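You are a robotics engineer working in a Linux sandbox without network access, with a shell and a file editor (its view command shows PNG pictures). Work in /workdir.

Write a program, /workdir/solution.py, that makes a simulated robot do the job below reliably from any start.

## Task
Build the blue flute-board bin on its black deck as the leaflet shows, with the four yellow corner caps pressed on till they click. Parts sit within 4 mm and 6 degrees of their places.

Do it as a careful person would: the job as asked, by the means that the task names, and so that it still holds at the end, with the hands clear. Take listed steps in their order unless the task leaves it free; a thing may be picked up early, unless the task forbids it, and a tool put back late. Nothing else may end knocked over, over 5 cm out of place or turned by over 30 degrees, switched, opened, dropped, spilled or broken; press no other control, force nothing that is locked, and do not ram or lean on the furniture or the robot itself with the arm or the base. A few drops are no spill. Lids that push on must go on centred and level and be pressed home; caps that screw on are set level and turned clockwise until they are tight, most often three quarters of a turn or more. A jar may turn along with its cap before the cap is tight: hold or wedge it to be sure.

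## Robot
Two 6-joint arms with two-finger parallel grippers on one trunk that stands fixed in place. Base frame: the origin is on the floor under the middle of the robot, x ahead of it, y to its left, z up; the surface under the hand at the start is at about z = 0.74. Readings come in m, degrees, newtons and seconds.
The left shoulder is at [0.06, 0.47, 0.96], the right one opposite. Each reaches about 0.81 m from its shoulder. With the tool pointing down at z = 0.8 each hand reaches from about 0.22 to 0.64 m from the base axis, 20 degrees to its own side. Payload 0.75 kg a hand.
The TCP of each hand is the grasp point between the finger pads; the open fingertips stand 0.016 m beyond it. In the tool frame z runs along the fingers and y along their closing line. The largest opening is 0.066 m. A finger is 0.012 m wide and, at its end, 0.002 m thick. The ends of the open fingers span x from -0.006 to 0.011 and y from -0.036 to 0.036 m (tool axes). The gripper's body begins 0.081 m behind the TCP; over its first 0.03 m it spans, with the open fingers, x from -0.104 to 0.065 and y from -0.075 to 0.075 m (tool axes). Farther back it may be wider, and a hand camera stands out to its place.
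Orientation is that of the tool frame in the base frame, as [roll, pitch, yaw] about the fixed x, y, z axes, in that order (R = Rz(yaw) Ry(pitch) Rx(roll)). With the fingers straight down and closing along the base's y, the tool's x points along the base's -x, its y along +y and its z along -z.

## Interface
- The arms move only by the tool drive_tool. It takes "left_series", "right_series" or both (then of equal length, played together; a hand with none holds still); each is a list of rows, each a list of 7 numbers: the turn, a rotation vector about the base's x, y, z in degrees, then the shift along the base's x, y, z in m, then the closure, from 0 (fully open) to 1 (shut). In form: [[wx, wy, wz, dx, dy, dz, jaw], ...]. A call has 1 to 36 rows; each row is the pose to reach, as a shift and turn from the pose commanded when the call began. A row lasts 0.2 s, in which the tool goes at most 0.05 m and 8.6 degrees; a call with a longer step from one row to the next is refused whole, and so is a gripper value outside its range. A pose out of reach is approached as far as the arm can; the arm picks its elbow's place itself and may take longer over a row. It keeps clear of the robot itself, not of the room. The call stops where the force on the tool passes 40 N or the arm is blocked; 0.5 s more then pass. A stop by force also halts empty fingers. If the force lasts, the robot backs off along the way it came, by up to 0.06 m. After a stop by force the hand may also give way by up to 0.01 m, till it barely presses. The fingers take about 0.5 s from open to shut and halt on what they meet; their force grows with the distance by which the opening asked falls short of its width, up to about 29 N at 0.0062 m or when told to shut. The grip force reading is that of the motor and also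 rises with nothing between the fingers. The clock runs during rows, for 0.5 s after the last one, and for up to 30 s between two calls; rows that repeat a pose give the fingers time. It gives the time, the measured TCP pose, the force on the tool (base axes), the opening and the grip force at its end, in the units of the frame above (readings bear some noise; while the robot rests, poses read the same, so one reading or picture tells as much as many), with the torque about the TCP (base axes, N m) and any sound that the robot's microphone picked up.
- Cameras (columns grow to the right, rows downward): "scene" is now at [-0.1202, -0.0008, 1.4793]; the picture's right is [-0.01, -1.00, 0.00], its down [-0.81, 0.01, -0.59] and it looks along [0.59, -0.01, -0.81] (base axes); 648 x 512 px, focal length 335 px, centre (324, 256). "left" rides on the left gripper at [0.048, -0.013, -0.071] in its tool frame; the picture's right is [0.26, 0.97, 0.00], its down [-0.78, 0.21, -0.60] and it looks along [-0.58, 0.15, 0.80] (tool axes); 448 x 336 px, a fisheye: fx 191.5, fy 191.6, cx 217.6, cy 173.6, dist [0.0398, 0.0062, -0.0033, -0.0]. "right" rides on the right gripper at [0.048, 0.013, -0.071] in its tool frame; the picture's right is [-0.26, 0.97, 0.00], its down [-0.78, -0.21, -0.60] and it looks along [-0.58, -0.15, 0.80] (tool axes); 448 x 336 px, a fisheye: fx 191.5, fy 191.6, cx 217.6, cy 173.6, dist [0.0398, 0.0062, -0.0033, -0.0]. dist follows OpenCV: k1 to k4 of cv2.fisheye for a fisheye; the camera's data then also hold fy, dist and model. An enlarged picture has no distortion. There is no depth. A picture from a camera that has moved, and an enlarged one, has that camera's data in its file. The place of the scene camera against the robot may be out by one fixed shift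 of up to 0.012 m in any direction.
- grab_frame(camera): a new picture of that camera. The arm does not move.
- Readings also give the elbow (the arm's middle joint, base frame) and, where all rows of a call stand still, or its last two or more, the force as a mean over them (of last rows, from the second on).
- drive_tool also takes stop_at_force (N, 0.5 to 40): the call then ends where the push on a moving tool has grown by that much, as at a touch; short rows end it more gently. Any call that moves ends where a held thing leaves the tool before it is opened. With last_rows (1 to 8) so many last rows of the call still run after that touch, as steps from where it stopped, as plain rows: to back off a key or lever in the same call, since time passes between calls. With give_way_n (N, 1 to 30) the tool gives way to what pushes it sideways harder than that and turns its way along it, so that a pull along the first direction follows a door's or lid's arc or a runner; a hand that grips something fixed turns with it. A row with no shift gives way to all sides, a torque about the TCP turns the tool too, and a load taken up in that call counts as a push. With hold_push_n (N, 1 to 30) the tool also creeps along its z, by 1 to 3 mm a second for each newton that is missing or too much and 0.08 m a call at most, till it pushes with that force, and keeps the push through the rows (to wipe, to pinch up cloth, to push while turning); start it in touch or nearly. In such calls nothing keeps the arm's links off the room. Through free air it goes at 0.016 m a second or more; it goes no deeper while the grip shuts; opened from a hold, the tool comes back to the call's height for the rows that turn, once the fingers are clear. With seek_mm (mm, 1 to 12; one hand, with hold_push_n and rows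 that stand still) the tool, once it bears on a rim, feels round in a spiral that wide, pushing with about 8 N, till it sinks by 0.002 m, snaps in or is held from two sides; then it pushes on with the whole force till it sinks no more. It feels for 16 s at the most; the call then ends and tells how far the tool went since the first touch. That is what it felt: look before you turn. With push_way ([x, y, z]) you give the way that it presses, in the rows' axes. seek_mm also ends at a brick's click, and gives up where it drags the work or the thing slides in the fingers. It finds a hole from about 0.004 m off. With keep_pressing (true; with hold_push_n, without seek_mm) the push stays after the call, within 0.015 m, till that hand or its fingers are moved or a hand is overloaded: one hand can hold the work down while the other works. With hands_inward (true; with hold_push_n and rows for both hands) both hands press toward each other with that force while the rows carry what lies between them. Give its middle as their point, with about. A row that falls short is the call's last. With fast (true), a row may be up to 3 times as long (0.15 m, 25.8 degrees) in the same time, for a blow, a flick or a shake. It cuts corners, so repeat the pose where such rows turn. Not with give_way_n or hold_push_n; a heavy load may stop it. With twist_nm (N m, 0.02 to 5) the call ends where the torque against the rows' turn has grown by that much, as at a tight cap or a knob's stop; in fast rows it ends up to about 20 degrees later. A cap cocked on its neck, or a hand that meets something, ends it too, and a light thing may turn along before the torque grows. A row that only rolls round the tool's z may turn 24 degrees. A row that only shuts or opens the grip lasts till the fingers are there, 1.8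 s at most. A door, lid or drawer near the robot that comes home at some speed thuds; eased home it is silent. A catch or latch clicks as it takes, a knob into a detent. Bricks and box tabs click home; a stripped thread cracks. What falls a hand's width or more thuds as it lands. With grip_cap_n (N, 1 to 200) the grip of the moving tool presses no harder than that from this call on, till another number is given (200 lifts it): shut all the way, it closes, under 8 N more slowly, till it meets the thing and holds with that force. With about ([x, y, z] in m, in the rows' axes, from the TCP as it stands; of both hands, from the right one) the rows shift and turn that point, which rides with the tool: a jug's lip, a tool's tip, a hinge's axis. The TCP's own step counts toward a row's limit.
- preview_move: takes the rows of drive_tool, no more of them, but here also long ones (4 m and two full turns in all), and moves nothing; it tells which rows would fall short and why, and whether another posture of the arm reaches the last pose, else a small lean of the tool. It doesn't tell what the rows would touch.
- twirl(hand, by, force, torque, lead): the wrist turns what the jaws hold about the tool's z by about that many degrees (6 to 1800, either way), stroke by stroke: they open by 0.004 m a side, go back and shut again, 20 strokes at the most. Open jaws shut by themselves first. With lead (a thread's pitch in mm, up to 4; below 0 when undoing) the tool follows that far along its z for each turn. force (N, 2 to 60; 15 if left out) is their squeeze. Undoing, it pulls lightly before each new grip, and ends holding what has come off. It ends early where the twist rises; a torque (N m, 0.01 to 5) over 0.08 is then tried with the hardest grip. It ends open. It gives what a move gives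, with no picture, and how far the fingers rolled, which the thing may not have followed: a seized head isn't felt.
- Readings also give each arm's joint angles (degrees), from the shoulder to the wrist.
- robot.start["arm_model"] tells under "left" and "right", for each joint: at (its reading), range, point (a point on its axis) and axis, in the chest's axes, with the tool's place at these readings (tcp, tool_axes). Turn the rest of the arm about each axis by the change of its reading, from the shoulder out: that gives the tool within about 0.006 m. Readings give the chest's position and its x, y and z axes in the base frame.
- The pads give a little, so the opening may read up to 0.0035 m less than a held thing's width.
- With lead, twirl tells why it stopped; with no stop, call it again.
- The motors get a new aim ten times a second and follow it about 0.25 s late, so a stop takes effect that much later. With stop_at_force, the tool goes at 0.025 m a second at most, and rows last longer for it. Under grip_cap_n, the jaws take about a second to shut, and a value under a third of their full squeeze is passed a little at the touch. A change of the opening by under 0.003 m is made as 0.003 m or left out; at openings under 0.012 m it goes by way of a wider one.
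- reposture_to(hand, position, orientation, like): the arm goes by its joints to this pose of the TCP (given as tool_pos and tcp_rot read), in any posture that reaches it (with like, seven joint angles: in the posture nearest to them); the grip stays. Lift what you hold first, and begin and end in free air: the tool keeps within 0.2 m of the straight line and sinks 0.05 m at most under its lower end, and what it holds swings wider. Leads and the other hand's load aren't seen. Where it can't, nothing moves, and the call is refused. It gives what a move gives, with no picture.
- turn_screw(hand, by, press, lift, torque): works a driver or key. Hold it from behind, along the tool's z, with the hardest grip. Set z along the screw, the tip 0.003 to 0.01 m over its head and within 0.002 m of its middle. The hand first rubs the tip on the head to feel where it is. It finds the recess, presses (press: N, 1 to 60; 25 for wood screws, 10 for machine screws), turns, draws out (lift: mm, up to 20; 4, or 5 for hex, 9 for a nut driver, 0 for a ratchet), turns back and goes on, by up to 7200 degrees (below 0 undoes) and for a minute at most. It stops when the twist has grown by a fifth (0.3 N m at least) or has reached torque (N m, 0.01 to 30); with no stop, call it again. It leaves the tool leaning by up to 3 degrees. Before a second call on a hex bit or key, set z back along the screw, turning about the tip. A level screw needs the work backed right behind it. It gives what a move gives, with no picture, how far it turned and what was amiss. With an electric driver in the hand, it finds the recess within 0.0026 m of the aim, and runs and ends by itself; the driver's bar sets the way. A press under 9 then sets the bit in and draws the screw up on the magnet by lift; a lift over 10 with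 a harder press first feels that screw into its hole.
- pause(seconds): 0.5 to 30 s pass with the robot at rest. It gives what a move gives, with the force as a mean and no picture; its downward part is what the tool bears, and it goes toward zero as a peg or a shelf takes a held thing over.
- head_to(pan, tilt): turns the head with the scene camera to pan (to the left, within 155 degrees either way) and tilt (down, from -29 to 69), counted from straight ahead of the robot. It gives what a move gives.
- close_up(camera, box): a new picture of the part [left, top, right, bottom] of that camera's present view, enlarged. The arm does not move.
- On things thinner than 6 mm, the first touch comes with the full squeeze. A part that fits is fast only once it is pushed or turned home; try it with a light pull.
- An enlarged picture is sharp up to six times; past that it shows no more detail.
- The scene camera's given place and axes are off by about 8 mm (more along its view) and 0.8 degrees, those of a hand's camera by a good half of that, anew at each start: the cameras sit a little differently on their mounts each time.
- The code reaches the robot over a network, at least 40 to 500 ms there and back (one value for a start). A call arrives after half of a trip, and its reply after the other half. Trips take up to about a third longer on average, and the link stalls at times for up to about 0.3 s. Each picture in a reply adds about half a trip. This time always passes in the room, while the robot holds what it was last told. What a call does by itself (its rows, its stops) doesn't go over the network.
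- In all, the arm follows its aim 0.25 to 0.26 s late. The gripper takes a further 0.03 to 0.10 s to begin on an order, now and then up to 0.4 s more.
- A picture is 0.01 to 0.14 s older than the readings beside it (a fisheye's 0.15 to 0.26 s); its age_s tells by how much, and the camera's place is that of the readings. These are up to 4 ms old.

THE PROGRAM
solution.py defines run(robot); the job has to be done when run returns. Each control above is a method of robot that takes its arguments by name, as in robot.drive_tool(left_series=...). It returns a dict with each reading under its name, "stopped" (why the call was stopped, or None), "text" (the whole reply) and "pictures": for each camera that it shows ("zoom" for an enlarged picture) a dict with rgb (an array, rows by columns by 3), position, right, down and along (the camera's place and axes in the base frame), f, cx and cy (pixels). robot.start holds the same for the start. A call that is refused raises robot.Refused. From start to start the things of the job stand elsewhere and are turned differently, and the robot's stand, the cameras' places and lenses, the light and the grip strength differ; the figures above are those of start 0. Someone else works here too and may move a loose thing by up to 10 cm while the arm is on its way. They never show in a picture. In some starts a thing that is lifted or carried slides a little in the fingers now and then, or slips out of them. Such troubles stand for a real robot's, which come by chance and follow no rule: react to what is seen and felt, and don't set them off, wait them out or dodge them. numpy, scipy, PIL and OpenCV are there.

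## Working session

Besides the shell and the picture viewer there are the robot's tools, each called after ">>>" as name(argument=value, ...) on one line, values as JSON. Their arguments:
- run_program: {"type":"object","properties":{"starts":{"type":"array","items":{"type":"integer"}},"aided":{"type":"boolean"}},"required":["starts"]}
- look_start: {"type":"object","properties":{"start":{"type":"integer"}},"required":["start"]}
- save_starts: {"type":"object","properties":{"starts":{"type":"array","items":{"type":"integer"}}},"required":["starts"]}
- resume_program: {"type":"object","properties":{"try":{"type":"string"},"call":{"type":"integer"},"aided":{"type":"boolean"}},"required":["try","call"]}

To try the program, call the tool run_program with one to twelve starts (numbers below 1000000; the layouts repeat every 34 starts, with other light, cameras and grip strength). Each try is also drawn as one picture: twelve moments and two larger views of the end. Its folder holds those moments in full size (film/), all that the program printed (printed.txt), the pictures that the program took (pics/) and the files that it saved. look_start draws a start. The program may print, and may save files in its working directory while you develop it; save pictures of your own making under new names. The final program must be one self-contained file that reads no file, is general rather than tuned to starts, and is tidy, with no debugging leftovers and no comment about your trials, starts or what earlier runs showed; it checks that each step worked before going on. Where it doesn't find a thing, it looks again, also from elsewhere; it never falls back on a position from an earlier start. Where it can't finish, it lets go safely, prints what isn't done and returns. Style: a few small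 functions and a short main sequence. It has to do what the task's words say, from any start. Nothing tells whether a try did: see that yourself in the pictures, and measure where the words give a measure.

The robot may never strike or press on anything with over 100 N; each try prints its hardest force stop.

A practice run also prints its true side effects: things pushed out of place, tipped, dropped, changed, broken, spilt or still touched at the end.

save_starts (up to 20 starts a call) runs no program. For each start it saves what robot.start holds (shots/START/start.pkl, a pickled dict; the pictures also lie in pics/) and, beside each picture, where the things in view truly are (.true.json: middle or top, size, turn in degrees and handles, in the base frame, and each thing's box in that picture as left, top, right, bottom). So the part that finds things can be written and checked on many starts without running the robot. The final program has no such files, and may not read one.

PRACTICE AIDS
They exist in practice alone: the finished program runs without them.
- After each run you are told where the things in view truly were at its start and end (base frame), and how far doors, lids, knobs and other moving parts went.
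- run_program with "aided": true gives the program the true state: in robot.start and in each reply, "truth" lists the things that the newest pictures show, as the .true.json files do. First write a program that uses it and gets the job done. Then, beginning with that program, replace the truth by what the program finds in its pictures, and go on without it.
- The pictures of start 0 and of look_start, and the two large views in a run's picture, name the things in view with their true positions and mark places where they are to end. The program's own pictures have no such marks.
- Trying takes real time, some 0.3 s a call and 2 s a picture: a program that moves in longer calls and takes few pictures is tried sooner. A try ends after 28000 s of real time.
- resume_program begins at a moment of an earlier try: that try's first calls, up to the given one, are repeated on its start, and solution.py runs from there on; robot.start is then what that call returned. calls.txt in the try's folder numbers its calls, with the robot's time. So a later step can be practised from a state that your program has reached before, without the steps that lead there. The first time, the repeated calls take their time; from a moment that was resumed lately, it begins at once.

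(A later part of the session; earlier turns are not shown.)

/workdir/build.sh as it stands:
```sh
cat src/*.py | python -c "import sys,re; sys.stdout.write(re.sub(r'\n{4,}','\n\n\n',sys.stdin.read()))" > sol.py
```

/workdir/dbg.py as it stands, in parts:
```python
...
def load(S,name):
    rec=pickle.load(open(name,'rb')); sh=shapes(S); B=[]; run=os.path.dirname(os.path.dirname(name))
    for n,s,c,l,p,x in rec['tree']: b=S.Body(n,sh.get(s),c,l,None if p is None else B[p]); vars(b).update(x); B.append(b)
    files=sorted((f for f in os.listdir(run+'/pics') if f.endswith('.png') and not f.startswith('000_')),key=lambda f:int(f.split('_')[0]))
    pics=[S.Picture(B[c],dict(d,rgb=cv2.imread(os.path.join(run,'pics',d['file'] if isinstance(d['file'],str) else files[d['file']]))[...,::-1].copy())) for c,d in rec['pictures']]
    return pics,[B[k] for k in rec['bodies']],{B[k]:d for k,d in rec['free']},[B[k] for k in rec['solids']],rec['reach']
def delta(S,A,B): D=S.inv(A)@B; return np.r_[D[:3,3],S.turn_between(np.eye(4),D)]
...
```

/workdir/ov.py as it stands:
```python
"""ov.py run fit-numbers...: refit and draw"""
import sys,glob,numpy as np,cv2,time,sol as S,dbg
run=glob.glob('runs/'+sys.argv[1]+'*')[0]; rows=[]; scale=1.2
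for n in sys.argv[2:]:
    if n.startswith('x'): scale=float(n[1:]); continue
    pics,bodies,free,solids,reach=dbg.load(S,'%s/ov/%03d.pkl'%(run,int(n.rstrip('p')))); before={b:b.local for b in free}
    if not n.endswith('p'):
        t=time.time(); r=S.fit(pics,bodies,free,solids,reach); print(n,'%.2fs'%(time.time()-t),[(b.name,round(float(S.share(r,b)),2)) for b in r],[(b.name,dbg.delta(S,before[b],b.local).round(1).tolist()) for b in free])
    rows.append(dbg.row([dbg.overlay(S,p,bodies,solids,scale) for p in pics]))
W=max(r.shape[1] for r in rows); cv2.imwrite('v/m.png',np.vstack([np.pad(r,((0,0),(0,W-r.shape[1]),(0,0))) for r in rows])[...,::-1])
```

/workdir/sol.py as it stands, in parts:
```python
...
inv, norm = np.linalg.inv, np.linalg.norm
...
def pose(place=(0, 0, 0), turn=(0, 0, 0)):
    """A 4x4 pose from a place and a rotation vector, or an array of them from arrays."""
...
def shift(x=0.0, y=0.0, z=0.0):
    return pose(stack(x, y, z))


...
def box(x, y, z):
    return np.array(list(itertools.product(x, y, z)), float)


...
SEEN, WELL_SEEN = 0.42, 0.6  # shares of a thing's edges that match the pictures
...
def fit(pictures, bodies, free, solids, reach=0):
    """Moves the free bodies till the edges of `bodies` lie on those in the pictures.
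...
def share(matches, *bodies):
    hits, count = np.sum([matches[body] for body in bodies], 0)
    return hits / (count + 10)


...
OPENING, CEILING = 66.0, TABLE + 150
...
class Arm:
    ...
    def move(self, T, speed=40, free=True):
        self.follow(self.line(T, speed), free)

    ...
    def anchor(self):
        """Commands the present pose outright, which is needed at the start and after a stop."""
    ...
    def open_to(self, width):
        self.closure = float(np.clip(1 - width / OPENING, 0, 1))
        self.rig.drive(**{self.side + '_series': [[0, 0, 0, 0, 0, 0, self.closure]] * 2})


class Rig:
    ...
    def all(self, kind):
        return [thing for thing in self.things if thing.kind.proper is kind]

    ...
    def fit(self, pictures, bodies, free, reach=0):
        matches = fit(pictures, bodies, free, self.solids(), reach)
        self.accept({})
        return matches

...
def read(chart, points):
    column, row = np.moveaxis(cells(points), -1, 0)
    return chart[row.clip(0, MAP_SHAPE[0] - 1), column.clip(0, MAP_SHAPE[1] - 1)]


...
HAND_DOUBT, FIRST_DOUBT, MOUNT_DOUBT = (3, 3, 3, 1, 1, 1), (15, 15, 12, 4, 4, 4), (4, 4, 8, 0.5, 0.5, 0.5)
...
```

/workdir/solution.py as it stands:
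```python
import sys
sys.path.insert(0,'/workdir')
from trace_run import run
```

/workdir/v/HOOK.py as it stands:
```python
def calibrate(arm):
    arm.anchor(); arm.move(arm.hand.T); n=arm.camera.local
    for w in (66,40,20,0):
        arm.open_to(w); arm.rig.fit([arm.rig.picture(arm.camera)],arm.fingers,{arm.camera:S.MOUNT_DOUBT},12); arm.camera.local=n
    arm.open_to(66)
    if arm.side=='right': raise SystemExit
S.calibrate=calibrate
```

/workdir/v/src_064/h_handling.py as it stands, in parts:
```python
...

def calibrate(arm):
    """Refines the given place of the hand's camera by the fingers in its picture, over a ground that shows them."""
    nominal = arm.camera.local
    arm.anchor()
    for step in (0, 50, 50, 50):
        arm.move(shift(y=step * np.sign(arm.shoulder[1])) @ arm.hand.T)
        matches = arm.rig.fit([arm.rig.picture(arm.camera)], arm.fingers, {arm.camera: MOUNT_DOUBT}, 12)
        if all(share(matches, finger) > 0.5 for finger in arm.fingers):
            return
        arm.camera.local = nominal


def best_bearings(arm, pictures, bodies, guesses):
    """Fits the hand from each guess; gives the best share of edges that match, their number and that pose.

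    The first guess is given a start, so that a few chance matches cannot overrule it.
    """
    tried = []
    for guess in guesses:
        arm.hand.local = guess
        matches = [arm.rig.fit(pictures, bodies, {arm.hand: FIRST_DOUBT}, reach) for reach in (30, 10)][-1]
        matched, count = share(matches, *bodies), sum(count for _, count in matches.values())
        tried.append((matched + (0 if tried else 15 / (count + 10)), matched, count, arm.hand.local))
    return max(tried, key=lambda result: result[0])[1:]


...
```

```bash
cd /workdir; rm v/HOOK.py; cp sol.py solution.py; cat > t52.py <<'EOF'
import os
os.environ['OMP_NUM_THREADS']=os.environ['OPENBLAS_NUM_THREADS']='1'
import glob,sys,dbg,numpy as np,time,sol as S
from sol import *
G=pose(box((-5,0,5),(-5,0,5),(-14,-5,5,14)))
for r in sorted(glob.glob('runs/066*')):
  for side in (0,4):
    R=[dbg.load(S,'%s/ov/%03d.pkl'%(r,side+k)) for k in range(4)]; n=list(R[0][2])[0].local
    def f(k,local,doubt,reach=0):
        pics,bodies,free,solids,_=R[k]; cam=list(free)[0]; cam.local=local; m=S.fit(pics,bodies,{cam:doubt},solids,reach); return share(m,*bodies),cam.local
    line=[]
    for k in range(4):
        s,l=max((f(k,n@g,MOUNT_DOUBT) for g in G),key=lambda o:o[0]); line.append('%.2f %s'%(s,dbg.delta(S,n,l)[:3].round(1)))
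    print(r[9:],side,' | '.join(line))
    C=sorted((f(0,n@g,MOUNT_DOUBT) for g in G),key=lambda o:-o[0]); kept=[]
    for s,l in C:
        if all(norm((l-o)[:3,3])>2.5 for o in kept) and len(kept)<3:
            kept.append(l); print('     %.2f'%s,dbg.delta(S,n,l)[:3].round(1),[round(f(k,l,(.2,.2,.2,.05,.05,.05))[0],2) for k in (1,2,3)])
EOF
python t52.py | sed 's/np.float64//g'; python ov.py 066_start3418 x1.5 4 6
```

```text
start14 0 0.69 [  4.7  -1.3 -10.4] | 0.69 [  5.   -1.3 -10. ] | 0.83 [  5.2  -0.7 -11.9] | 0.52 [ 4.5 -5.7 10.6]
     0.69 [  4.7  -1.3 -10.4] [(0.66), (0.77), (0.0)]
     0.48 [ 3.3 -7.2  9. ] [(0.22), (0.17), (0.04)]
     0.47 [ 5.6  5.  -9.8] [(0.27), (0.15), (0.3)]
start14 4 0.75 [ 4.1 -1.1  5.6] | 0.86 [ 3.9 -0.9  5. ] | 0.77 [ 4.  -0.7  3.3] | 0.51 [ 2.5 -2.1 12.6]
     0.75 [ 4.1 -1.1  5.6] [(0.84), (0.76), (0.05)]
     0.68 [ 1.  -3.  12.8] [(0.31), (0.07), (0.03)]
     0.42 [ 8.4  0.5 -8.1] [(0.26), (0.05), (0.0)]
start25 0 0.61 [ 0.2  4.9 -5. ] | 0.57 [ 0.2  5.5 -6.3] | 0.63 [ 0.8  4.  -1.2] | 0.53 [ 0.6 -0.7 17.5]
     0.61 [ 0.2  4.9 -5. ] [(0.64), (0.64), (0.09)]
     0.53 [-1.1 -1.8 14.5] [(0.28), (0.06), (0.06)]
     0.50 [  1.9 -10.7  10.4] [(0.2), (0.1), (0.09)]
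start25 4 0.76 [-3.9 -2.6 -9.2] | 0.82 [ -4.4  -2.1 -10.6] | 0.84 [ -4.1  -1.9 -11.9] | 0.49 [-4.  -6.9 13.7]
     0.76 [-3.9 -2.6 -9.2] [(0.81), (0.81), (0.0)]
     0.65 [-6.1 -4.2 -1.5] [(0.09), (0.04), (0.05)]
     0.48 [-1.  -4.6  1.2] [(0.17), (0.18), (0.04)]
start3418 0 0.72 [-0.3  3.3 -7.8] | 0.84 [-0.3  2.9 -7.4] | 0.78 [-0.   3.7 -9.2] | 0.52 [-0.  -2.4 16.3]
     0.72 [-0.3  3.3 -7.8] [(0.81), (0.78), (0.06)]
     0.66 [2.4 1.2 0.6] [(0.14), (0.08), (0.02)]
     0.54 [-1.8 -3.  11.9] [(0.26), (0.2), (0.05)]
start3418 4 0.79 [ 5.   5.1 -3.8] | 0.83 [ 4.6  5.2 -4. ] | 0.77 [ 5.2  6.1 -8.5] | 0.53 [ 3.8 -0.6 17.8]
     0.79 [ 5.   5.1 -3.8] [(0.83), (0.78), (0.18)]
     0.71 [2.  2.9 3.8] [(0.21), (0.11), (0.09)]
     0.45 [-2.   0.4 18.1] [(0.04), (0.04), (0.12)]
start44 0 0.66 [  1.5   2.4 -10.6] | 0.72 [  1.7   2.8 -11.1] | 0.77 [  1.7   2.5 -10.3] | 0.42 [4.7 3.4 3.5]
     0.66 [  1.5   2.4 -10.6] [(0.69), (0.74), (0.09)]
     0.53 [ 3.3  1.  -3.4] [(0.28), (0.09), (0.05)]
     0.53 [ 0.2 -3.4  8.6] [(0.2), (0.16), (0.04)]
start44 4 0.82 [ 4.1 -2.1 -4.5] | 0.84 [ 4.1 -1.9 -4.6] | 0.79 [ 4.5 -1.4 -8.1] | 0.49 [ 2.2 -3.3  6.4]
     0.82 [ 4.1 -2.1 -4.5] [(0.83), (0.76), (0.04)]
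     0.58 [ 2.4 -2.9  1.6] [(0.42), (0.18), (0.44)]
     0.46 [  0.6   1.9 -19.3] [(0.18), (0.05), (0.08)]
start60 0 0.88 [-6.3  3.7 15.3] | 0.86 [-6.   4.  14.9] | 0.82 [-5.1  2.4 19.4] | 0.51 [-6.6  5.5 10.2]
     0.88 [-6.3  3.7 15.3] [(0.85), (0.77), (0.0)]
     0.69 [-2.7  1.9 22.4] [(0.28), (0.05), (0.0)]
     0.63 [-4.8  6.5  9.6] [(0.24), (0.48), (0.0)]
start60 4 0.70 [-3.   1.7  8.8] | 0.75 [-3.1  1.8  8.4] | 0.76 [-3.   1.7  8.3] | 0.54 [-4.9  5.4 -4.3]
     0.70 [-3.   1.7  8.8] [(0.72), (0.75), (0.08)]
     0.43 [ 0.2  3.9 -5.8] [(0.18), (0.1), (0.0)]
     0.42 [ 0.6  0.7 17.2] [(0.24), (0.02), (0.12)]
start76 0 0.67 [ 5.2  0.6 -3.8] | 0.78 [ 5.5  0.8 -5. ] | 0.77 [ 5.6  1.  -6.1] | 0.55 [  7.1   3.6 -14.6]
     0.67 [ 5.2  0.6 -3.8] [(0.77), (0.74), (0.04)]
     0.55 [ 1.7 -2.2  6.8] [(0.11), (0.04), (0.02)]
     0.43 [ 4.8  5.2 -8.5] [(0.22), (0.04), (0.0)]
start76 4 0.73 [-1.1  5.5 -4.7] | 0.82 [-1.   6.1 -6. ] | 0.79 [-1.   5.5 -5. ] | 0.53 [-2.4  4.3  4.1]
     0.73 [-1.1  5.5 -4.7] [(0.8), (0.77), (0.17)]
     0.56 [-3.1  4.1  3.3] [(0.32), (0.1), (0.08)]
     0.53 [2.5 2.2 6.8] [(0.08), (0.12), (0.06)]
start82 0 0.75 [-1.3 -0.   2.7] | 0.71 [-1.2  0.   2.9] | 0.79 [-1.2  0.1  1.9] | 0.51 [-0.3 -1.4  8.2]
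     0.75 [-1.3 -0.   2.7] [(0.69), (0.82), (0.12)]
     0.68 [ 1.4 -1.7  9.7] [(0.22), (0.1), (0.04)]
     0.47 [-1.7  4.4 -1.8] [(0.32), (0.32), (0.0)]
start82 4 0.82 [ 1.2  4.2 -6.4] | 0.72 [ 1.   4.7 -7. ] | 0.81 [ 1.1  5.3 -9.6] | 0.55 [-0.4  0.2 14. ]
     0.82 [ 1.2  4.2 -6.4] [(0.69), (0.71), (0.16)]
     0.55 [ -0.2 -11.1   9.1] [(0.16), (0.13), (0.23)]
     0.55 [-1.1  3.   0.8] [(0.31), (0.09), (0.08)]
start86 0 0.73 [-0.8 -4.  16. ] | 0.75 [-0.6 -3.7 15.1] | 0.83 [-0.4 -3.5 15. ] | 0.51 [ 0.8 -1.   4.1]
     0.73 [-0.8 -4.  16. ] [(0.78), (0.75), (0.02)]
     0.60 [-2.1 -3.  12.1] [(0.4), (0.07), (0.11)]
     0.47 [-3.1 -1.9  7.8] [(0.17), (0.07), (0.37)]
start86 4 0.83 [ 0.4 -1.2  4.3] | 0.76 [ 0.5 -1.2  3.8] | 0.74 [ 0.1 -0.6  1.4] | 0.49 [-1.2 -3.  15.5]
     0.83 [ 0.4 -1.2  4.3] [(0.72), (0.7), (0.02)]
     0.52 [-1.4  1.6 -2.8] [(0.16), (0.24), (0.35)]
     0.51 [  5.6   1.3 -14.1] [(0.12), (0.0), (0.06)]
4 0.03s [('finger', 0.53), ('finger', 0.74)] [('right', [2.1, 3.0, 3.7, -0.1, 0.3, -0.4])]
6 0.04s [('finger', 0.15), ('finger', 0.76)] [('right', [3.8, 3.3, 2.8, -0.1, 0.2, -0.1])]
```

View /workdir/v/m.png

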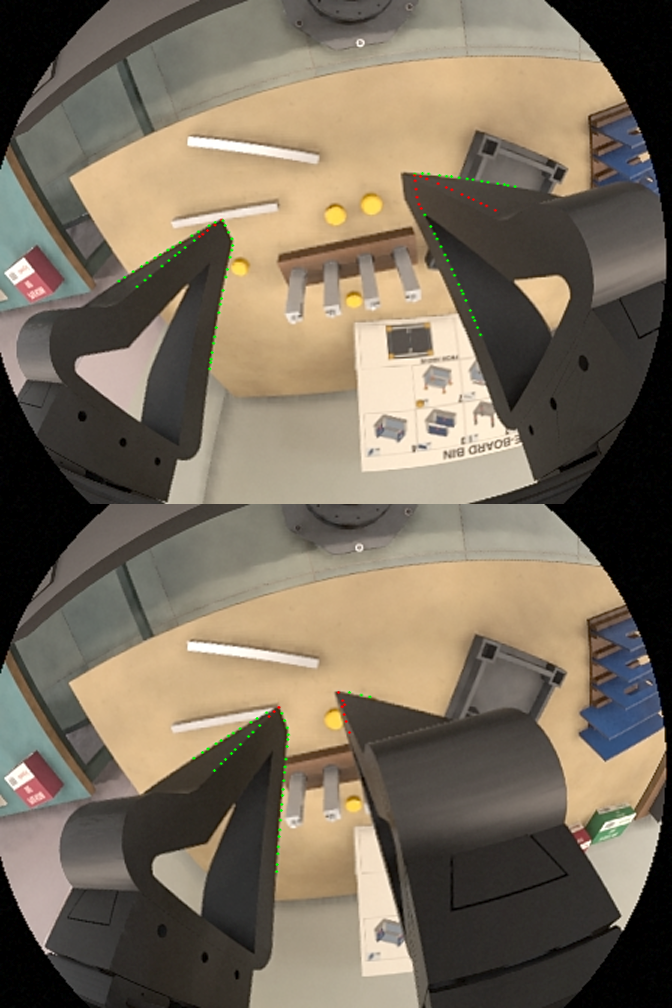

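```bash
cd /workdir; python - <<'EOF'
p='src/h_handling.py'; s=open(p).read()
a=s.index('def calibrate(arm):'); b=s.index('def best_bearings')
s=s[:a]+'''def fit_mount(arm, width, places, doubt):
    """Fits the hand's camera to the fingers at that opening, from each place; gives the shares and the new places."""
    arm.open_to(width)
    picture, fits = arm.rig.picture(arm.camera), []
    for place in places:
        arm.camera.local = place
        matches = arm.rig.fit([picture], arm.fingers, {arm.camera: doubt})
        fits.append((share(matches, *arm.fingers), arm.camera.local))
    return map(np.array, zip(*fits))


def calibrate(arm):
    """Refines the given place of the hand's camera by the fingers in its picture, over a ground that shows them.

    Several places may fit the open fingers, but only the true one also fits them half shut.
    """
    guesses = arm.camera.local @ pose(box((-5, 0, 5), (-5, 0, 5), (-14, -5, 5, 14)))
    arm.anchor()
    for step in (0, 50, 50, 50):
        arm.move(shift(y=step * np.sign(arm.shoulder[1])) @ arm.hand.T)
        wide, places = fit_mount(arm, OPENING, guesses, MOUNT_DOUBT)
        narrow, _ = fit_mount(arm, 25, places, np.divide(MOUNT_DOUBT, 20))
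        arm.camera.local = places[np.argmax(wide + narrow)]
        if max(wide + narrow) > 2 * WELL_SEEN:
            break
    arm.open_to(OPENING)


'''+s[b:]
open(p,'w').write(s)
EOF
sh build.sh; awk 'length>120' sol.py; python -c "import sol"; ./res.sh; echo 1 > v/STOP
```

```text
(no output)
```

>>> run_program(starts=[3418,25], aided=true)

```text
start 3418: the program ran to its end; ended at 113 s after 91 calls; force stops 0; side effects: none; picture: runs/067_start3418/film.png
truly, at the start (base frame, m): bin deck middle [0.523, 0.089, 0.754], turned -22.0 degrees; grooved corner post middle [0.557, -0.078, 0.806], turned -88.0 degrees; grooved corner post middle [0.558, -0.133, 0.806], turned 2.0 degrees; grooved corner post middle [0.56, -0.188, 0.806], turned -88.0 degrees; grooved corner post middle [0.562, -0.243, 0.806], turned 2.0 degrees; long bin wall middle [0.516, 0.368, 0.791], turned -74.0 degrees; edge channel middle [0.351, -0.25, 0.748], turned 66.0 degrees; long bin wall middle [0.565, 0.382, 0.791], turned -74.0 degrees; edge channel middle [0.435, -0.33, 0.748], turned 85.0 degrees; short bin wall middle [0.372, 0.327, 0.793], turned -74.0 degrees; short bin wall middle [0.42, 0.341, 0.793], turned -74.0 degrees; short bin wall middle [0.468, 0.355, 0.793], turned -74.0 degrees; corner cap middle [0.471, -0.11, 0.748], turned 105.0 degrees; corner cap middle [0.478, -0.164, 0.748], turned -9.0 degrees; corner cap middle [0.658, -0.166, 0.748], turned -176.0 degrees; corner cap middle [0.54, -0.343, 0.748], turned 88.0 degrees
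truly, at the end (base frame, m): bin deck middle [0.522, 0.088, 0.754], turned -22.0 degrees; grooved corner post middle [0.557, -0.078, 0.806], turned -88.0 degrees; grooved corner post middle [0.403, 0.06, 0.806], turned -22.0 degrees; grooved corner post middle [0.562, -0.243, 0.806], turned 2.0 degrees; long bin wall middle [0.516, 0.368, 0.791], turned -74.0 degrees; edge channel middle [0.351, -0.25, 0.748], turned 66.0 degrees; long bin wall middle [0.565, 0.382, 0.791], turned -74.0 degrees; edge channel middle [0.435, -0.33, 0.748], turned 85.0 degrees; short bin wall middle [0.372, 0.327, 0.793], turned -74.0 degrees; short bin wall middle [0.42, 0.341, 0.793], turned -74.0 degrees; short bin wall middle [0.468, 0.355, 0.793], turned -74.0 degrees; corner cap middle [0.471, -0.11, 0.748], turned 105.0 degrees; corner cap middle [0.478, -0.164, 0.748], turned -9.0 degrees; corner cap middle [0.658, -0.166, 0.748], turned -176.0 degrees; corner cap middle [0.54, -0.343, 0.748], turned 88.0 degrees; post stand middle [0.559, -0.16, 0.752], turned -88.0 degrees

start 25: the program ran to its end; ended at 104 s after 97 calls; force stops 0; side effects: none; picture: runs/067_start25/film.png
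truly, at the start (base frame, m): bin deck middle [0.463, 0.103, 0.754], turned -42.0 degrees; grooved corner post middle [0.491, -0.155, 0.806], turned -83.0 degrees; grooved corner post middle [0.497, -0.209, 0.806], turned 7.0 degrees; grooved corner post middle [0.504, -0.264, 0.806], turned -83.0 degrees; grooved corner post middle [0.51, -0.319, 0.806], turned 7.0 degrees; long bin wall middle [0.457, 0.367, 0.791], turned -109.0 degrees; edge channel middle [0.23, -0.21, 0.748], turned -92.0 degrees; long bin wall middle [0.504, 0.351, 0.791], turned -109.0 degrees; edge channel middle [0.335, -0.156, 0.748], turned -80.0 degrees; short bin wall middle [0.315, 0.414, 0.793], turned -109.0 degrees; short bin wall middle [0.362, 0.398, 0.793], turned -109.0 degrees; short bin wall middle [0.41, 0.382, 0.793], turned -109.0 degrees; corner cap middle [0.254, 0.034, 0.748], turned 96.0 degrees; corner cap middle [0.58, -0.125, 0.748], turned -100.0 degrees; corner cap middle [0.4, -0.148, 0.748], turned 27.0 degrees; corner cap middle [0.404, -0.415, 0.748], turned 55.0 degrees
truly, at the end (base frame, m): bin deck middle [0.463, 0.104, 0.754], turned -42.0 degrees; grooved corner post middle [0.491, -0.155, 0.806], turned -83.0 degrees; grooved corner post middle [0.491, -0.015, 0.806], turned 48.0 degrees; grooved corner post middle [0.504, -0.264, 0.806], turned -83.0 degrees; grooved corner post middle [0.51, -0.319, 0.806], turned 7.0 degrees; long bin wall middle [0.457, 0.367, 0.791], turned -109.0 degrees; edge channel middle [0.23, -0.21, 0.748], turned -92.0 degrees; long bin wall middle [0.504, 0.351, 0.791], turned -109.0 degrees; edge channel middle [0.335, -0.156, 0.748], turned -80.0 degrees; short bin wall middle [0.315, 0.414, 0.793], turned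 -109.0 degrees; short bin wall middle [0.362, 0.398, 0.793], turned -109.0 degrees; short bin wall middle [0.41, 0.382, 0.793], turned -109.0 degrees; corner cap middle [0.254, 0.034, 0.748], turned 96.0 degrees; corner cap middle [0.58, -0.125, 0.748], turned -100.0 degrees; corner cap middle [0.4, -0.148, 0.748], turned 27.0 degrees; corner cap middle [0.404, -0.415, 0.748], turned 55.0 degrees
```

```bash
cd /workdir; rm v/STOP; cp sol.py solution.py; cp sol.py v/sol_068.py; cp -r src v/src_068; grep -v 'fit#' runs/067_start3418/log.txt | cut -c1-200; cat runs/067*/printed.txt; grep 'po=' runs/067_start3418/log.txt | tail -12 | cut -c1-170
```

```text
[18 14s] SURVEY
[22 32s]   DIFFERS ['cap(658,-166,-176) e[-180.0, 2.0, -0.0] a-0 tilt0']
[39 49s] POSTURE cap (658,-172,4) 30 True shown
[41 52s] TAKE right post (559,-194,-88) lean 30 head 2 tilt 0 cost 1.3
[64 70s] INSERT post (-100,-70,0) joints [55, 56, 57, 10, 38, -16]
[71 78s]   offset [-0.8, -3.4, 142.4, 0.3, -0.4, -1.2] grip [0.0, -1.1, -1.1] lean [0.0, 0.0] Fz 1.1
[76 83s]   offset [0.3, 0.0, 26.3, -0.4, -0.1, 0.6] grip [0.2, -1.2, -1.2] lean [0.0, 0.0] Fz 4.0
[80 87s]   offset [-0.5, -0.9, 12.3, -1.1, 0.6, -0.5] grip [-0.5, -0.2, -0.2] lean [-0.0, 0.0] Fz 2.8
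[83 91s]   press 10 sank 4.6 F [9.3, 10.9, 13.6] opening 19.2
[86 93s]   offset [-0.1, -0.1, 0.1, -0.1, -0.1, -0.3] grip [-0.4, -0.5, -0.4] lean [-0.0, 0.0] Fz 5.8
[91 96s]   seated [-0.1, -0.2, 0.7, -0.1, -0.0, -0.2] truly [0.2, -0.5, -0.4]
[52 61s] fit#177 0.7s po=0.80 st=0.97 po=0.94 po=0.92 po=0.87 ca=0.83 ca=0.78 ca=0.72 ch=0.00 ch=0.00 ca=0.79 | 
[56 63s] fit#178 0.5s po=0.77 st=0.96 po=0.92 po=0.83 po=0.85 ca=0.83 ca=0.78 ca=0.72 ch=0.00 ch=0.00 ca=0.71 | 
[64 70s] fit#189 0.1s po=0.85 | grip[-0.5 0.2 -0.5 -0.0 -0.7 -0.2]
[68 75s] fit#190 0.2s ra=0.74 di=0.24 wa=0.06 wa=0.00 wa=0.00 wa=0.00 de=0.81 st=0.56 po=0.00 po=0.00 po=0.00 ca=0.00 ca=0.00 ca=0.00 ch=0.00 ch=0.00 ca=0.00 | hand[3.4 0
[68 75s] fit#191 0.1s ra=0.76 di=0.24 wa=0.06 wa=0.00 wa=0.00 wa=0.00 de=0.81 st=0.56 po=0.00 po=0.00 po=0.00 ca=0.00 ca=0.00 ca=0.00 ch=0.00 ch=0.00 ca=0.00 | 
[68 75s] fit#192 0.1s ra=0.74 di=0.24 wa=0.06 wa=0.00 wa=0.00 wa=0.00 de=0.81 st=0.56 po=0.00 po=0.00 po=0.00 ca=0.00 ca=0.00 ca=0.00 ch=0.00 ch=0.00 ca=0.00 | hand[4.5 -
[68 75s] fit#193 0.1s ra=0.74 di=0.24 wa=0.06 wa=0.00 wa=0.00 wa=0.00 de=0.81 st=0.56 po=0.00 po=0.00 po=0.00 ca=0.00 ca=0.00 ca=0.00 ch=0.00 ch=0.00 ca=0.00 | 
[71 78s] fit#204 0.3s po=0.72 de=0.86 | hand[-1.0 0.5 0.9 0.2 0.2 -0.0]
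[76 83s] fit#205 0.2s po=0.74 de=0.85 | hand[-0.2 1.1 0.5 -0.1 0.4 -0.4]
[80 87s] fit#206 0.2s po=0.76 de=0.84 | grip[-0.7 -0.0 1.0 -0.1 1.0 0.2]
[86 93s] fit#207 0.3s po=0.85 de=0.85 | deck[-0.4 -0.8 -0.0 -0.0 -0.1 0.3]
[91 96s] fit#208 0.3s po=0.87 de=0.85 | hand[0.8 -0.0 -0.6 0.1 -0.5 0.1]
```

>>> run_program(starts=[3419,3422,3423,3427,3412,3425])

```text
start 3419: the program ran to its end; ended at 1111 s after 1091 calls; force stops 0; side effects: none; picture: runs/068_start3419/film.png
truly, at the start (base frame, m): bin deck middle [0.477, 0.144, 0.754], turned 7.0 degrees; grooved corner post middle [0.562, -0.047, 0.806], turned -60.0 degrees; grooved corner post middle [0.589, -0.095, 0.806], turned 30.0 degrees; grooved corner post middle [0.617, -0.142, 0.806], turned -60.0 degrees; grooved corner post middle [0.645, -0.19, 0.806], turned 30.0 degrees; long bin wall middle [0.604, 0.415, 0.791], turned -84.0 degrees; edge channel middle [0.329, -0.2, 0.748], turned 101.0 degrees; long bin wall middle [0.654, 0.42, 0.791], turned -84.0 degrees; edge channel middle [0.482, -0.249, 0.748], turned 99.0 degrees; short bin wall middle [0.455, 0.399, 0.793], turned -84.0 degrees; short bin wall middle [0.504, 0.404, 0.793], turned -84.0 degrees; short bin wall middle [0.554, 0.41, 0.793], turned -84.0 degrees; corner cap middle [0.408, -0.102, 0.748], turned 101.0 degrees; corner cap middle [0.639, 0.17, 0.748], turned -62.0 degrees; corner cap middle [0.483, -0.112, 0.748], turned -59.0 degrees; corner cap middle [0.71, -0.358, 0.748], turned -39.0 degrees
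truly, at the end (base frame, m): bin deck middle [0.438, 0.141, 0.754], turned 160.0 degrees; grooved corner post middle [0.556, 0.172, 0.806], turned 159.0 degrees; grooved corner post middle [0.507, 0.041, 0.806], turned 70.0 degrees; grooved corner post middle [0.368, 0.242, 0.806], turned -111.0 degrees; grooved corner post middle [0.319, 0.111, 0.806], turned -20.0 degrees; long bin wall middle [0.461, 0.207, 0.811], turned -21.0 degrees; edge channel middle [0.461, 0.207, 0.85], turned 159.0 degrees; long bin wall middle [0.414, 0.076, 0.811], turned -20.0 degrees; edge channel middle [0.414, 0.076, 0.85], turned 160.0 degrees; short bin wall middle [0.438, 0.142, 0.791], turned 69.0 degrees; short bin wall middle [0.344, 0.177, 0.813], turned -110.0 degrees; short bin wall middle [0.531, 0.106, 0.813], turned 70.0 degrees; corner cap middle [0.368, 0.242, 0.866], turned -134.0 degrees; corner cap middle [0.556, 0.172, 0.866], turned -18.0 degrees; corner cap middle [0.507, 0.041, 0.866], turned 37.0 degrees; corner cap middle [0.319, 0.111, 0.866], turned 11.0 degrees
The bin is built.

start 3422: the program ran to its end; ended at 1450 s after 1309 calls; force stops 0; side effects: none; picture: runs/068_start3422/film.png
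truly, at the start (base frame, m): bin deck middle [0.432, 0.147, 0.754], turned -8.0 degrees; grooved corner post middle [0.507, -0.089, 0.806], turned -90.0 degrees; grooved corner post middle [0.507, -0.144, 0.806], turned 0.0 degrees; grooved corner post middle [0.507, -0.199, 0.806], turned -90.0 degrees; grooved corner post middle [0.508, -0.254, 0.806], turned 0.0 degrees; long bin wall middle [0.389, 0.399, 0.791], turned -61.0 degrees; edge channel middle [0.281, -0.237, 0.748], turned 150.0 degrees; long bin wall middle [0.433, 0.423, 0.791], turned -61.0 degrees; edge channel middle [0.3, -0.019, 0.748], turned 15.0 degrees; short bin wall middle [0.258, 0.326, 0.793], turned -61.0 degrees; short bin wall middle [0.301, 0.351, 0.793], turned -61.0 degrees; short bin wall middle [0.345, 0.375, 0.793], turned -61.0 degrees; corner cap middle [0.558, -0.015, 0.748], turned -171.0 degrees; corner cap middle [0.321, -0.089, 0.748], turned 114.0 degrees; corner cap middle [0.593, -0.171, 0.748], turned -5.0 degrees; corner cap middle [0.41, -0.207, 0.748], turned 110.0 degrees
truly, at the end (base frame, m): bin deck middle [0.328, 0.085, 0.754], turned -93.0 degrees; grooved corner post middle [0.264, 0.189, 0.806], turned -93.0 degrees; grooved corner post middle [0.253, -0.011, 0.806], turned -3.0 degrees; grooved corner post middle [0.392, -0.018, 0.806], turned 87.0 degrees; grooved corner post middle [0.404, 0.181, 0.806], turned 177.0 degrees; long bin wall middle [0.398, 0.081, 0.811], turned 87.0 degrees; edge channel middle [0.259, 0.088, 0.85], turned -93.0 degrees; long bin wall middle [0.258, 0.089, 0.811], turned 87.0 degrees; edge channel middle [0.398, 0.081, 0.85], turned 87.0 degrees; short bin wall middle [0.327, 0.085, 0.791], turned -3.0 degrees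; short bin wall middle [0.334, 0.185, 0.813], turned -3.0 degrees; short bin wall middle [0.322, -0.014, 0.813], turned -3.0 degrees; corner cap middle [0.404, 0.181, 0.866], turned 138.0 degrees; corner cap middle [0.264, 0.189, 0.866], turned 78.0 degrees; corner cap middle [0.253, -0.011, 0.866], turned -13.0 degrees; corner cap middle [0.392, -0.018, 0.866], turned -137.0 degrees
Trouble: the channel does not enter its seat
The bin is built.

start 3423: the program ran to its end; ended at 1235 s after 1138 calls; force stops 0; side effects: none; picture: runs/068_start3423/film.png
truly, at the start (base frame, m): bin deck middle [0.411, 0.086, 0.754], turned -101.0 degrees; grooved corner post middle [0.511, -0.2, 0.806], turned -57.0 degrees; grooved corner post middle [0.541, -0.246, 0.806], turned 33.0 degrees; grooved corner post middle [0.571, -0.292, 0.806], turned -57.0 degrees; grooved corner post middle [0.601, -0.338, 0.806], turned 33.0 degrees; long bin wall middle [0.39, 0.394, 0.791], turned -70.0 degrees; edge channel middle [0.235, -0.258, 0.748], turned 72.0 degrees; long bin wall middle [0.437, 0.412, 0.791], turned -70.0 degrees; edge channel middle [0.332, -0.282, 0.748], turned -94.0 degrees; short bin wall middle [0.249, 0.343, 0.793], turned -70.0 degrees; short bin wall middle [0.296, 0.36, 0.793], turned -70.0 degrees; short bin wall middle [0.343, 0.377, 0.793], turned -70.0 degrees; corner cap middle [0.561, 0.013, 0.748], turned 71.0 degrees; corner cap middle [0.361, -0.087, 0.748], turned -58.0 degrees; corner cap middle [0.419, -0.126, 0.748], turned -105.0 degrees; corner cap middle [0.265, -0.082, 0.748], turned -148.0 degrees
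truly, at the end (base frame, m): bin deck middle [0.354, 0.087, 0.754], turned 72.0 degrees; grooved corner post middle [0.451, 0.16, 0.806], turned 162.0 degrees; grooved corner post middle [0.318, 0.203, 0.806], turned -108.0 degrees; grooved corner post middle [0.389, -0.03, 0.806], turned 72.0 degrees; grooved corner post middle [0.256, 0.013, 0.806], turned -18.0 degrees; long bin wall middle [0.421, 0.066, 0.811], turned -108.0 degrees; edge channel middle [0.421, 0.066, 0.85], turned -108.0 degrees; long bin wall middle [0.287, 0.108, 0.811], turned -108.0 degrees; edge channel middle [0.287, 0.107, 0.85], turned 72.0 degrees; short bin wall middle [0.353, 0.087, 0.791], turned -18.0 degrees; short bin wall middle [0.385, 0.182, 0.813], turned -18.0 degrees; short bin wall middle [0.322, -0.008, 0.813], turned -18.0 degrees; corner cap middle [0.318, 0.203, 0.866], turned -17.0 degrees; corner cap middle [0.389, -0.03, 0.866], turned -60.0 degrees; corner cap middle [0.256, 0.013, 0.866], turned -105.0 degrees; corner cap middle [0.451, 0.16, 0.866], turned -21.0 degrees
Trouble: the channel is not where it was
Trouble: the channel stands off its seat
The bin is built.

start 3427: the program ran to its end; ended at 1171 s after 1134 calls; force stops 0; side effects: none; picture: runs/068_start3427/film.png
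truly, at the start (base frame, m): bin deck middle [0.425, 0.063, 0.754], turned 86.0 degrees; grooved corner post middle [0.455, -0.13, 0.806], turned -118.0 degrees; grooved corner post middle [0.429, -0.179, 0.806], turned -28.0 degrees; grooved corner post middle [0.403, -0.227, 0.806], turned -118.0 degrees; grooved corner post middle [0.377, -0.276, 0.806], turned -28.0 degrees; long bin wall middle [0.486, 0.345, 0.791], turned -81.0 degrees; edge channel middle [0.267, 0.025, 0.748], turned -121.0 degrees; long bin wall middle [0.536, 0.353, 0.791], turned -81.0 degrees; edge channel middle [0.285, -0.371, 0.748], turned 90.0 degrees; short bin wall middle [0.338, 0.321, 0.793], turned -81.0 degrees; short bin wall middle [0.387, 0.329, 0.793], turned -81.0 degrees; short bin wall middle [0.437, 0.337, 0.793], turned -81.0 degrees; corner cap middle [0.44, -0.412, 0.748], turned 101.0 degrees; corner cap middle [0.258, -0.216, 0.748], turned 0.0 degrees; corner cap middle [0.429, -0.495, 0.748], turned -174.0 degrees; corner cap middle [0.49, -0.354, 0.748], turned -178.0 degrees
truly, at the end (base frame, m): bin deck middle [0.399, 0.009, 0.754], turned -156.0 degrees; grooved corner post middle [0.519, -0.014, 0.806], turned 114.0 degrees; grooved corner post middle [0.462, 0.114, 0.806], turned -156.0 degrees; grooved corner post middle [0.279, 0.032, 0.806], turned -66.0 degrees; grooved corner post middle [0.337, -0.096, 0.806], turned 24.0 degrees; long bin wall middle [0.428, -0.055, 0.811], turned -156.0 degrees; edge channel middle [0.428, -0.055, 0.85], turned 24.0 degrees; long bin wall middle [0.37, 0.073, 0.811], turned -156.0 degrees; edge channel middle [0.371, 0.074, 0.85], turned 24.0 degrees; short bin wall middle [0.4, 0.008, 0.791], turned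 114.0 degrees; short bin wall middle [0.308, -0.032, 0.813], turned 114.0 degrees; short bin wall middle [0.491, 0.049, 0.813], turned 114.0 degrees; corner cap middle [0.462, 0.114, 0.866], turned -20.0 degrees; corner cap middle [0.279, 0.032, 0.866], turned -68.0 degrees; corner cap middle [0.337, -0.096, 0.866], turned -133.0 degrees; corner cap middle [0.519, -0.014, 0.866], turned -95.0 degrees
The bin is built.

start 3412: the program ran to its end; ended at 1300 s after 1177 calls; force stops 0; side effects: none; picture: runs/068_start3412/film.png
truly, at the start (base frame, m): bin deck middle [0.554, 0.081, 0.754], turned 177.0 degrees; grooved corner post middle [0.642, -0.092, 0.806], turned -74.0 degrees; grooved corner post middle [0.657, -0.145, 0.806], turned 16.0 degrees; grooved corner post middle [0.672, -0.198, 0.806], turned -74.0 degrees; grooved corner post middle [0.687, -0.25, 0.806], turned 16.0 degrees; long bin wall middle [0.496, 0.319, 0.791], turned -93.0 degrees; edge channel middle [0.412, -0.233, 0.748], turned -101.0 degrees; long bin wall middle [0.546, 0.317, 0.791], turned -93.0 degrees; edge channel middle [0.394, -0.091, 0.748], turned 6.0 degrees; short bin wall middle [0.346, 0.326, 0.793], turned -93.0 degrees; short bin wall middle [0.396, 0.324, 0.793], turned -93.0 degrees; short bin wall middle [0.446, 0.322, 0.793], turned -93.0 degrees; corner cap middle [0.327, -0.037, 0.748], turned -105.0 degrees; corner cap middle [0.39, 0.115, 0.748], turned -139.0 degrees; corner cap middle [0.397, 0.045, 0.748], turned -25.0 degrees; corner cap middle [0.515, -0.344, 0.748], turned 91.0 degrees
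truly, at the end (base frame, m): bin deck middle [0.447, -0.159, 0.754], turned -169.0 degrees; grooved corner post middle [0.336, -0.11, 0.806], turned -79.0 degrees; grooved corner post middle [0.532, -0.071, 0.806], turned -169.0 degrees; grooved corner post middle [0.363, -0.248, 0.806], turned 11.0 degrees; grooved corner post middle [0.559, -0.208, 0.806], turned 101.0 degrees; long bin wall middle [0.433, -0.091, 0.811], turned 11.0 degrees; edge channel middle [0.46, -0.228, 0.85], turned -169.0 degrees; long bin wall middle [0.46, -0.228, 0.811], turned 11.0 degrees; edge channel middle [0.433, -0.091, 0.85], turned -169.0 degrees; short bin wall middle [0.447, -0.16, 0.791], turned -79.0 degrees; short bin wall middle [0.545, -0.139, 0.813], turned -79.0 degrees; short bin wall middle [0.349, -0.18, 0.813], turned -79.0 degrees; corner cap middle [0.363, -0.248, 0.866], turned -133.0 degrees; corner cap middle [0.532, -0.071, 0.866], turned -87.0 degrees; corner cap middle [0.559, -0.208, 0.866], turned -11.0 degrees; corner cap middle [0.336, -0.11, 0.866], turned 130.0 degrees
The bin is built.

start 3425: the program ran to its end; ended at 1696 s after 1189 calls; force stops 0; side effects: none; picture: runs/068_start3425/film.png
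truly, at the start (base frame, m): bin deck middle [0.463, 0.103, 0.754], turned -42.0 degrees; grooved corner post middle [0.491, -0.155, 0.806], turned -83.0 degrees; grooved corner post middle [0.497, -0.209, 0.806], turned 7.0 degrees; grooved corner post middle [0.504, -0.264, 0.806], turned -83.0 degrees; grooved corner post middle [0.51, -0.319, 0.806], turned 7.0 degrees; long bin wall middle [0.457, 0.366, 0.791], turned -109.0 degrees; edge channel middle [0.229, -0.21, 0.748], turned -92.0 degrees; long bin wall middle [0.505, 0.35, 0.791], turned -109.0 degrees; edge channel middle [0.335, -0.156, 0.748], turned -80.0 degrees; short bin wall middle [0.315, 0.414, 0.793], turned -109.0 degrees; short bin wall middle [0.362, 0.398, 0.793], turned -109.0 degrees; short bin wall middle [0.41, 0.382, 0.793], turned -109.0 degrees; corner cap middle [0.254, 0.034, 0.748], turned 96.0 degrees; corner cap middle [0.58, -0.125, 0.748], turned -100.0 degrees; corner cap middle [0.4, -0.148, 0.748], turned 27.0 degrees; corner cap middle [0.404, -0.415, 0.748], turned 55.0 degrees
truly, at the end (base frame, m): bin deck middle [0.363, 0.057, 0.754], turned 164.0 degrees; grooved corner post middle [0.248, 0.016, 0.806], turned -16.0 degrees; grooved corner post middle [0.285, 0.152, 0.806], turned -105.0 degrees; grooved corner post middle [0.441, -0.037, 0.806], turned 74.0 degrees; grooved corner post middle [0.479, 0.098, 0.806], turned 164.0 degrees; long bin wall middle [0.344, -0.01, 0.811], turned 164.0 degrees; edge channel middle [0.382, 0.125, 0.85], turned 165.0 degrees; long bin wall middle [0.382, 0.125, 0.811], turned 165.0 degrees; edge channel middle [0.344, -0.01, 0.85], turned -16.0 degrees; short bin wall middle [0.363, 0.058, 0.791], turned 74.0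 degrees; short bin wall middle [0.46, 0.03, 0.813], turned 74.0 degrees; short bin wall middle [0.267, 0.084, 0.813], turned 75.0 degrees; corner cap middle [0.479, 0.098, 0.866], turned 141.0 degrees; corner cap middle [0.248, 0.016, 0.866], turned 132.0 degrees; corner cap middle [0.441, -0.037, 0.866], turned 63.0 degrees; corner cap middle [0.285, 0.152, 0.866], turned 31.0 degrees
Trouble: the channel is not where it was
The bin is built.
```

```bash
cd /workdir; cmp sol.py solution.py && echo same; ls v/STOP v/HOOK.py 2>&1; ls runs/068_start3422; cat > chk.py <<'EOF'
"""chk.py < lines 'start | x y yaw of deck | name x y z yaw; ...' : misses against the seats"""
import sys,re,numpy as np
SE={'post':([(a,b) for a in(-100,100) for b in(-70,70)],806),'cap':([(a,b) for a in(-100,100) for b in(-70,70)],866),'long':([(0,70),(0,-70)],811),'chan':([(0,70),(0,-70)],850),'short':([(100,0),(-100,0),(0,0)],None)}
for line in sys.stdin:
    if '|' not in line: continue
    s,d,rest=line.split('|'); x,y,yaw=map(float,d.split()); c,n=np.cos(np.radians(yaw)),np.sin(np.radians(yaw)); worst=0; ang=0; used=set()
    for p in rest.split(';'):
        k,*v=p.split(); px,py,pz,a=map(float,v); u=np.array([c*(px-x)+n*(py-y),-n*(px-x)+c*(py-y)]); seat=min(SE[k][0],key=lambda q:np.linalg.norm(u-q)); used.add((k,seat))
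        z=SE[k][1] or (791 if seat==(0,0) else 813); worst=max(worst,np.linalg.norm([*(u-seat),pz-z]))
        if k=='post': want={(-100,-70):0,(100,-70):90,(100,70):180,(-100,70):270}[seat]; ang=max(ang,abs((a-yaw-want+180)%360-180))
        elif k!='cap': ang=max(ang,abs((a-yaw-90*(k=='short')+90)%180-90))
    print(s,len(used),'seats filled; worst %.1f mm, %.0f deg'%(worst,ang))
EOF
python chk.py <<'EOF'
3419|438 141 160|post 556 172 806 159;post 507 41 806 70;post 368 242 806 -111;post 319 111 806 -20;long 461 207 811 -21;chan 461 207 850 159;long 414 76 811 -20;chan 414 76 850 160;short 438 142 791 69;short 344 177 813 -110;short 531 106 813 70;cap 368 242 866 0;cap 556 172 866 0;cap 507 41 866 0;cap 319 111 866 0
3422|328 85 -93|post 264 189 806 -93;post 253 -11 806 -3;post 392 -18 806 87;post 404 181 806 177;long 398 81 811 87;chan 259 88 850 -93;long 258 89 811 87;chan 398 81 850 87;short 327 85 791 -3;short 334 185 813 -3;short 322 -14 813 -3;cap 404 181 866 0;cap 264 189 866 0;cap 253 -11 866 0;cap 392 -18 866 0
3423|354 87 72|post 451 160 806 162;post 318 203 806 -108;post 389 -30 806 72;post 256 13 806 -18;long 421 66 811 -108;chan 421 66 850 -108;long 287 108 811 -108;chan 287 107 850 72;short 353 87 791 -18;short 385 182 813 -18;short 322 -8 813 -18;cap 318 203 866 0;cap 389 -30 866 0;cap 256 13 866 0;cap 451 160 866 0
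3427|399 9 -156|post 519 -14 806 114;post 462 114 806 -156;post 279 32 806 -66;post 337 -96 806 24;long 428 -55 811 -156;chan 428 -55 850 24;long 370 73 811 -156;chan 371 74 850 24;short 400 8 791 114;short 308 -32 813 114;short 491 49 813 114;cap 462 114 866 0;cap 279 32 866 0;cap 337 -96 866 0;cap 519 -14 866 0
3412|447 -159 -169|post 336 -110 806 -79;post 532 -71 806 -169;post 363 -248 806 11;post 559 -208 806 101;long 433 -91 811 11;chan 460 -228 850 -169;long 460 -228 811 11;chan 433 -91 850 -169;short 447 -160 791 -79;short 545 -139 813 -79;short 349 -180 813 -79;cap 363 -248 866 0;cap 532 -71 866 0;cap 559 -208 866 0;cap 336 -110 866 0
3425|363 57 164|post 248 16 806 -16;post 285 152 806 -105;post 441 -37 806 74;post 479 98 806 164;long 344 -10 811 164;chan 382 125 850 165;long 382 125 811 165;chan 344 -10 850 -16;short 363 58 791 74;short 460 30 813 74;short 267 84 813 75;cap 479 98 866 0;cap 248 16 866 0;cap 441 -37 866 0;cap 285 152 866 0
EOF
for r in runs/068*; do echo $r $(grep -ci click $r/calls.txt) $(tail -1 $r/calls.txt); done
```

```text
same
ls: cannot access 'v/STOP': No such file or directory
ls: cannot access 'v/HOOK.py': No such file or directory
calls.txt
film
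film.png
pics
printed.txt
solution.py
3419 15 seats filled; worst 1.9 mm, 1 deg
3422 15 seats filled; worst 1.2 mm, 0 deg
3423 15 seats filled; worst 1.7 mm, 0 deg
3427 15 seats filled; worst 1.4 mm, 0 deg
3412 15 seats filled; worst 1.9 mm, 0 deg
3425 15 seats filled; worst 1.4 mm, 1 deg
runs/068_start3412 0 1177 1299.6 s close_up
runs/068_start3419 0 1091 1111.0 s close_up
runs/068_start3422 0 1309 1449.7 s close_up
runs/068_start3423 0 1138 1234.6 s close_up
runs/068_start3425 0 1189 1695.6 s close_up
runs/068_start3427 0 1134 1170.5 s close_up
```

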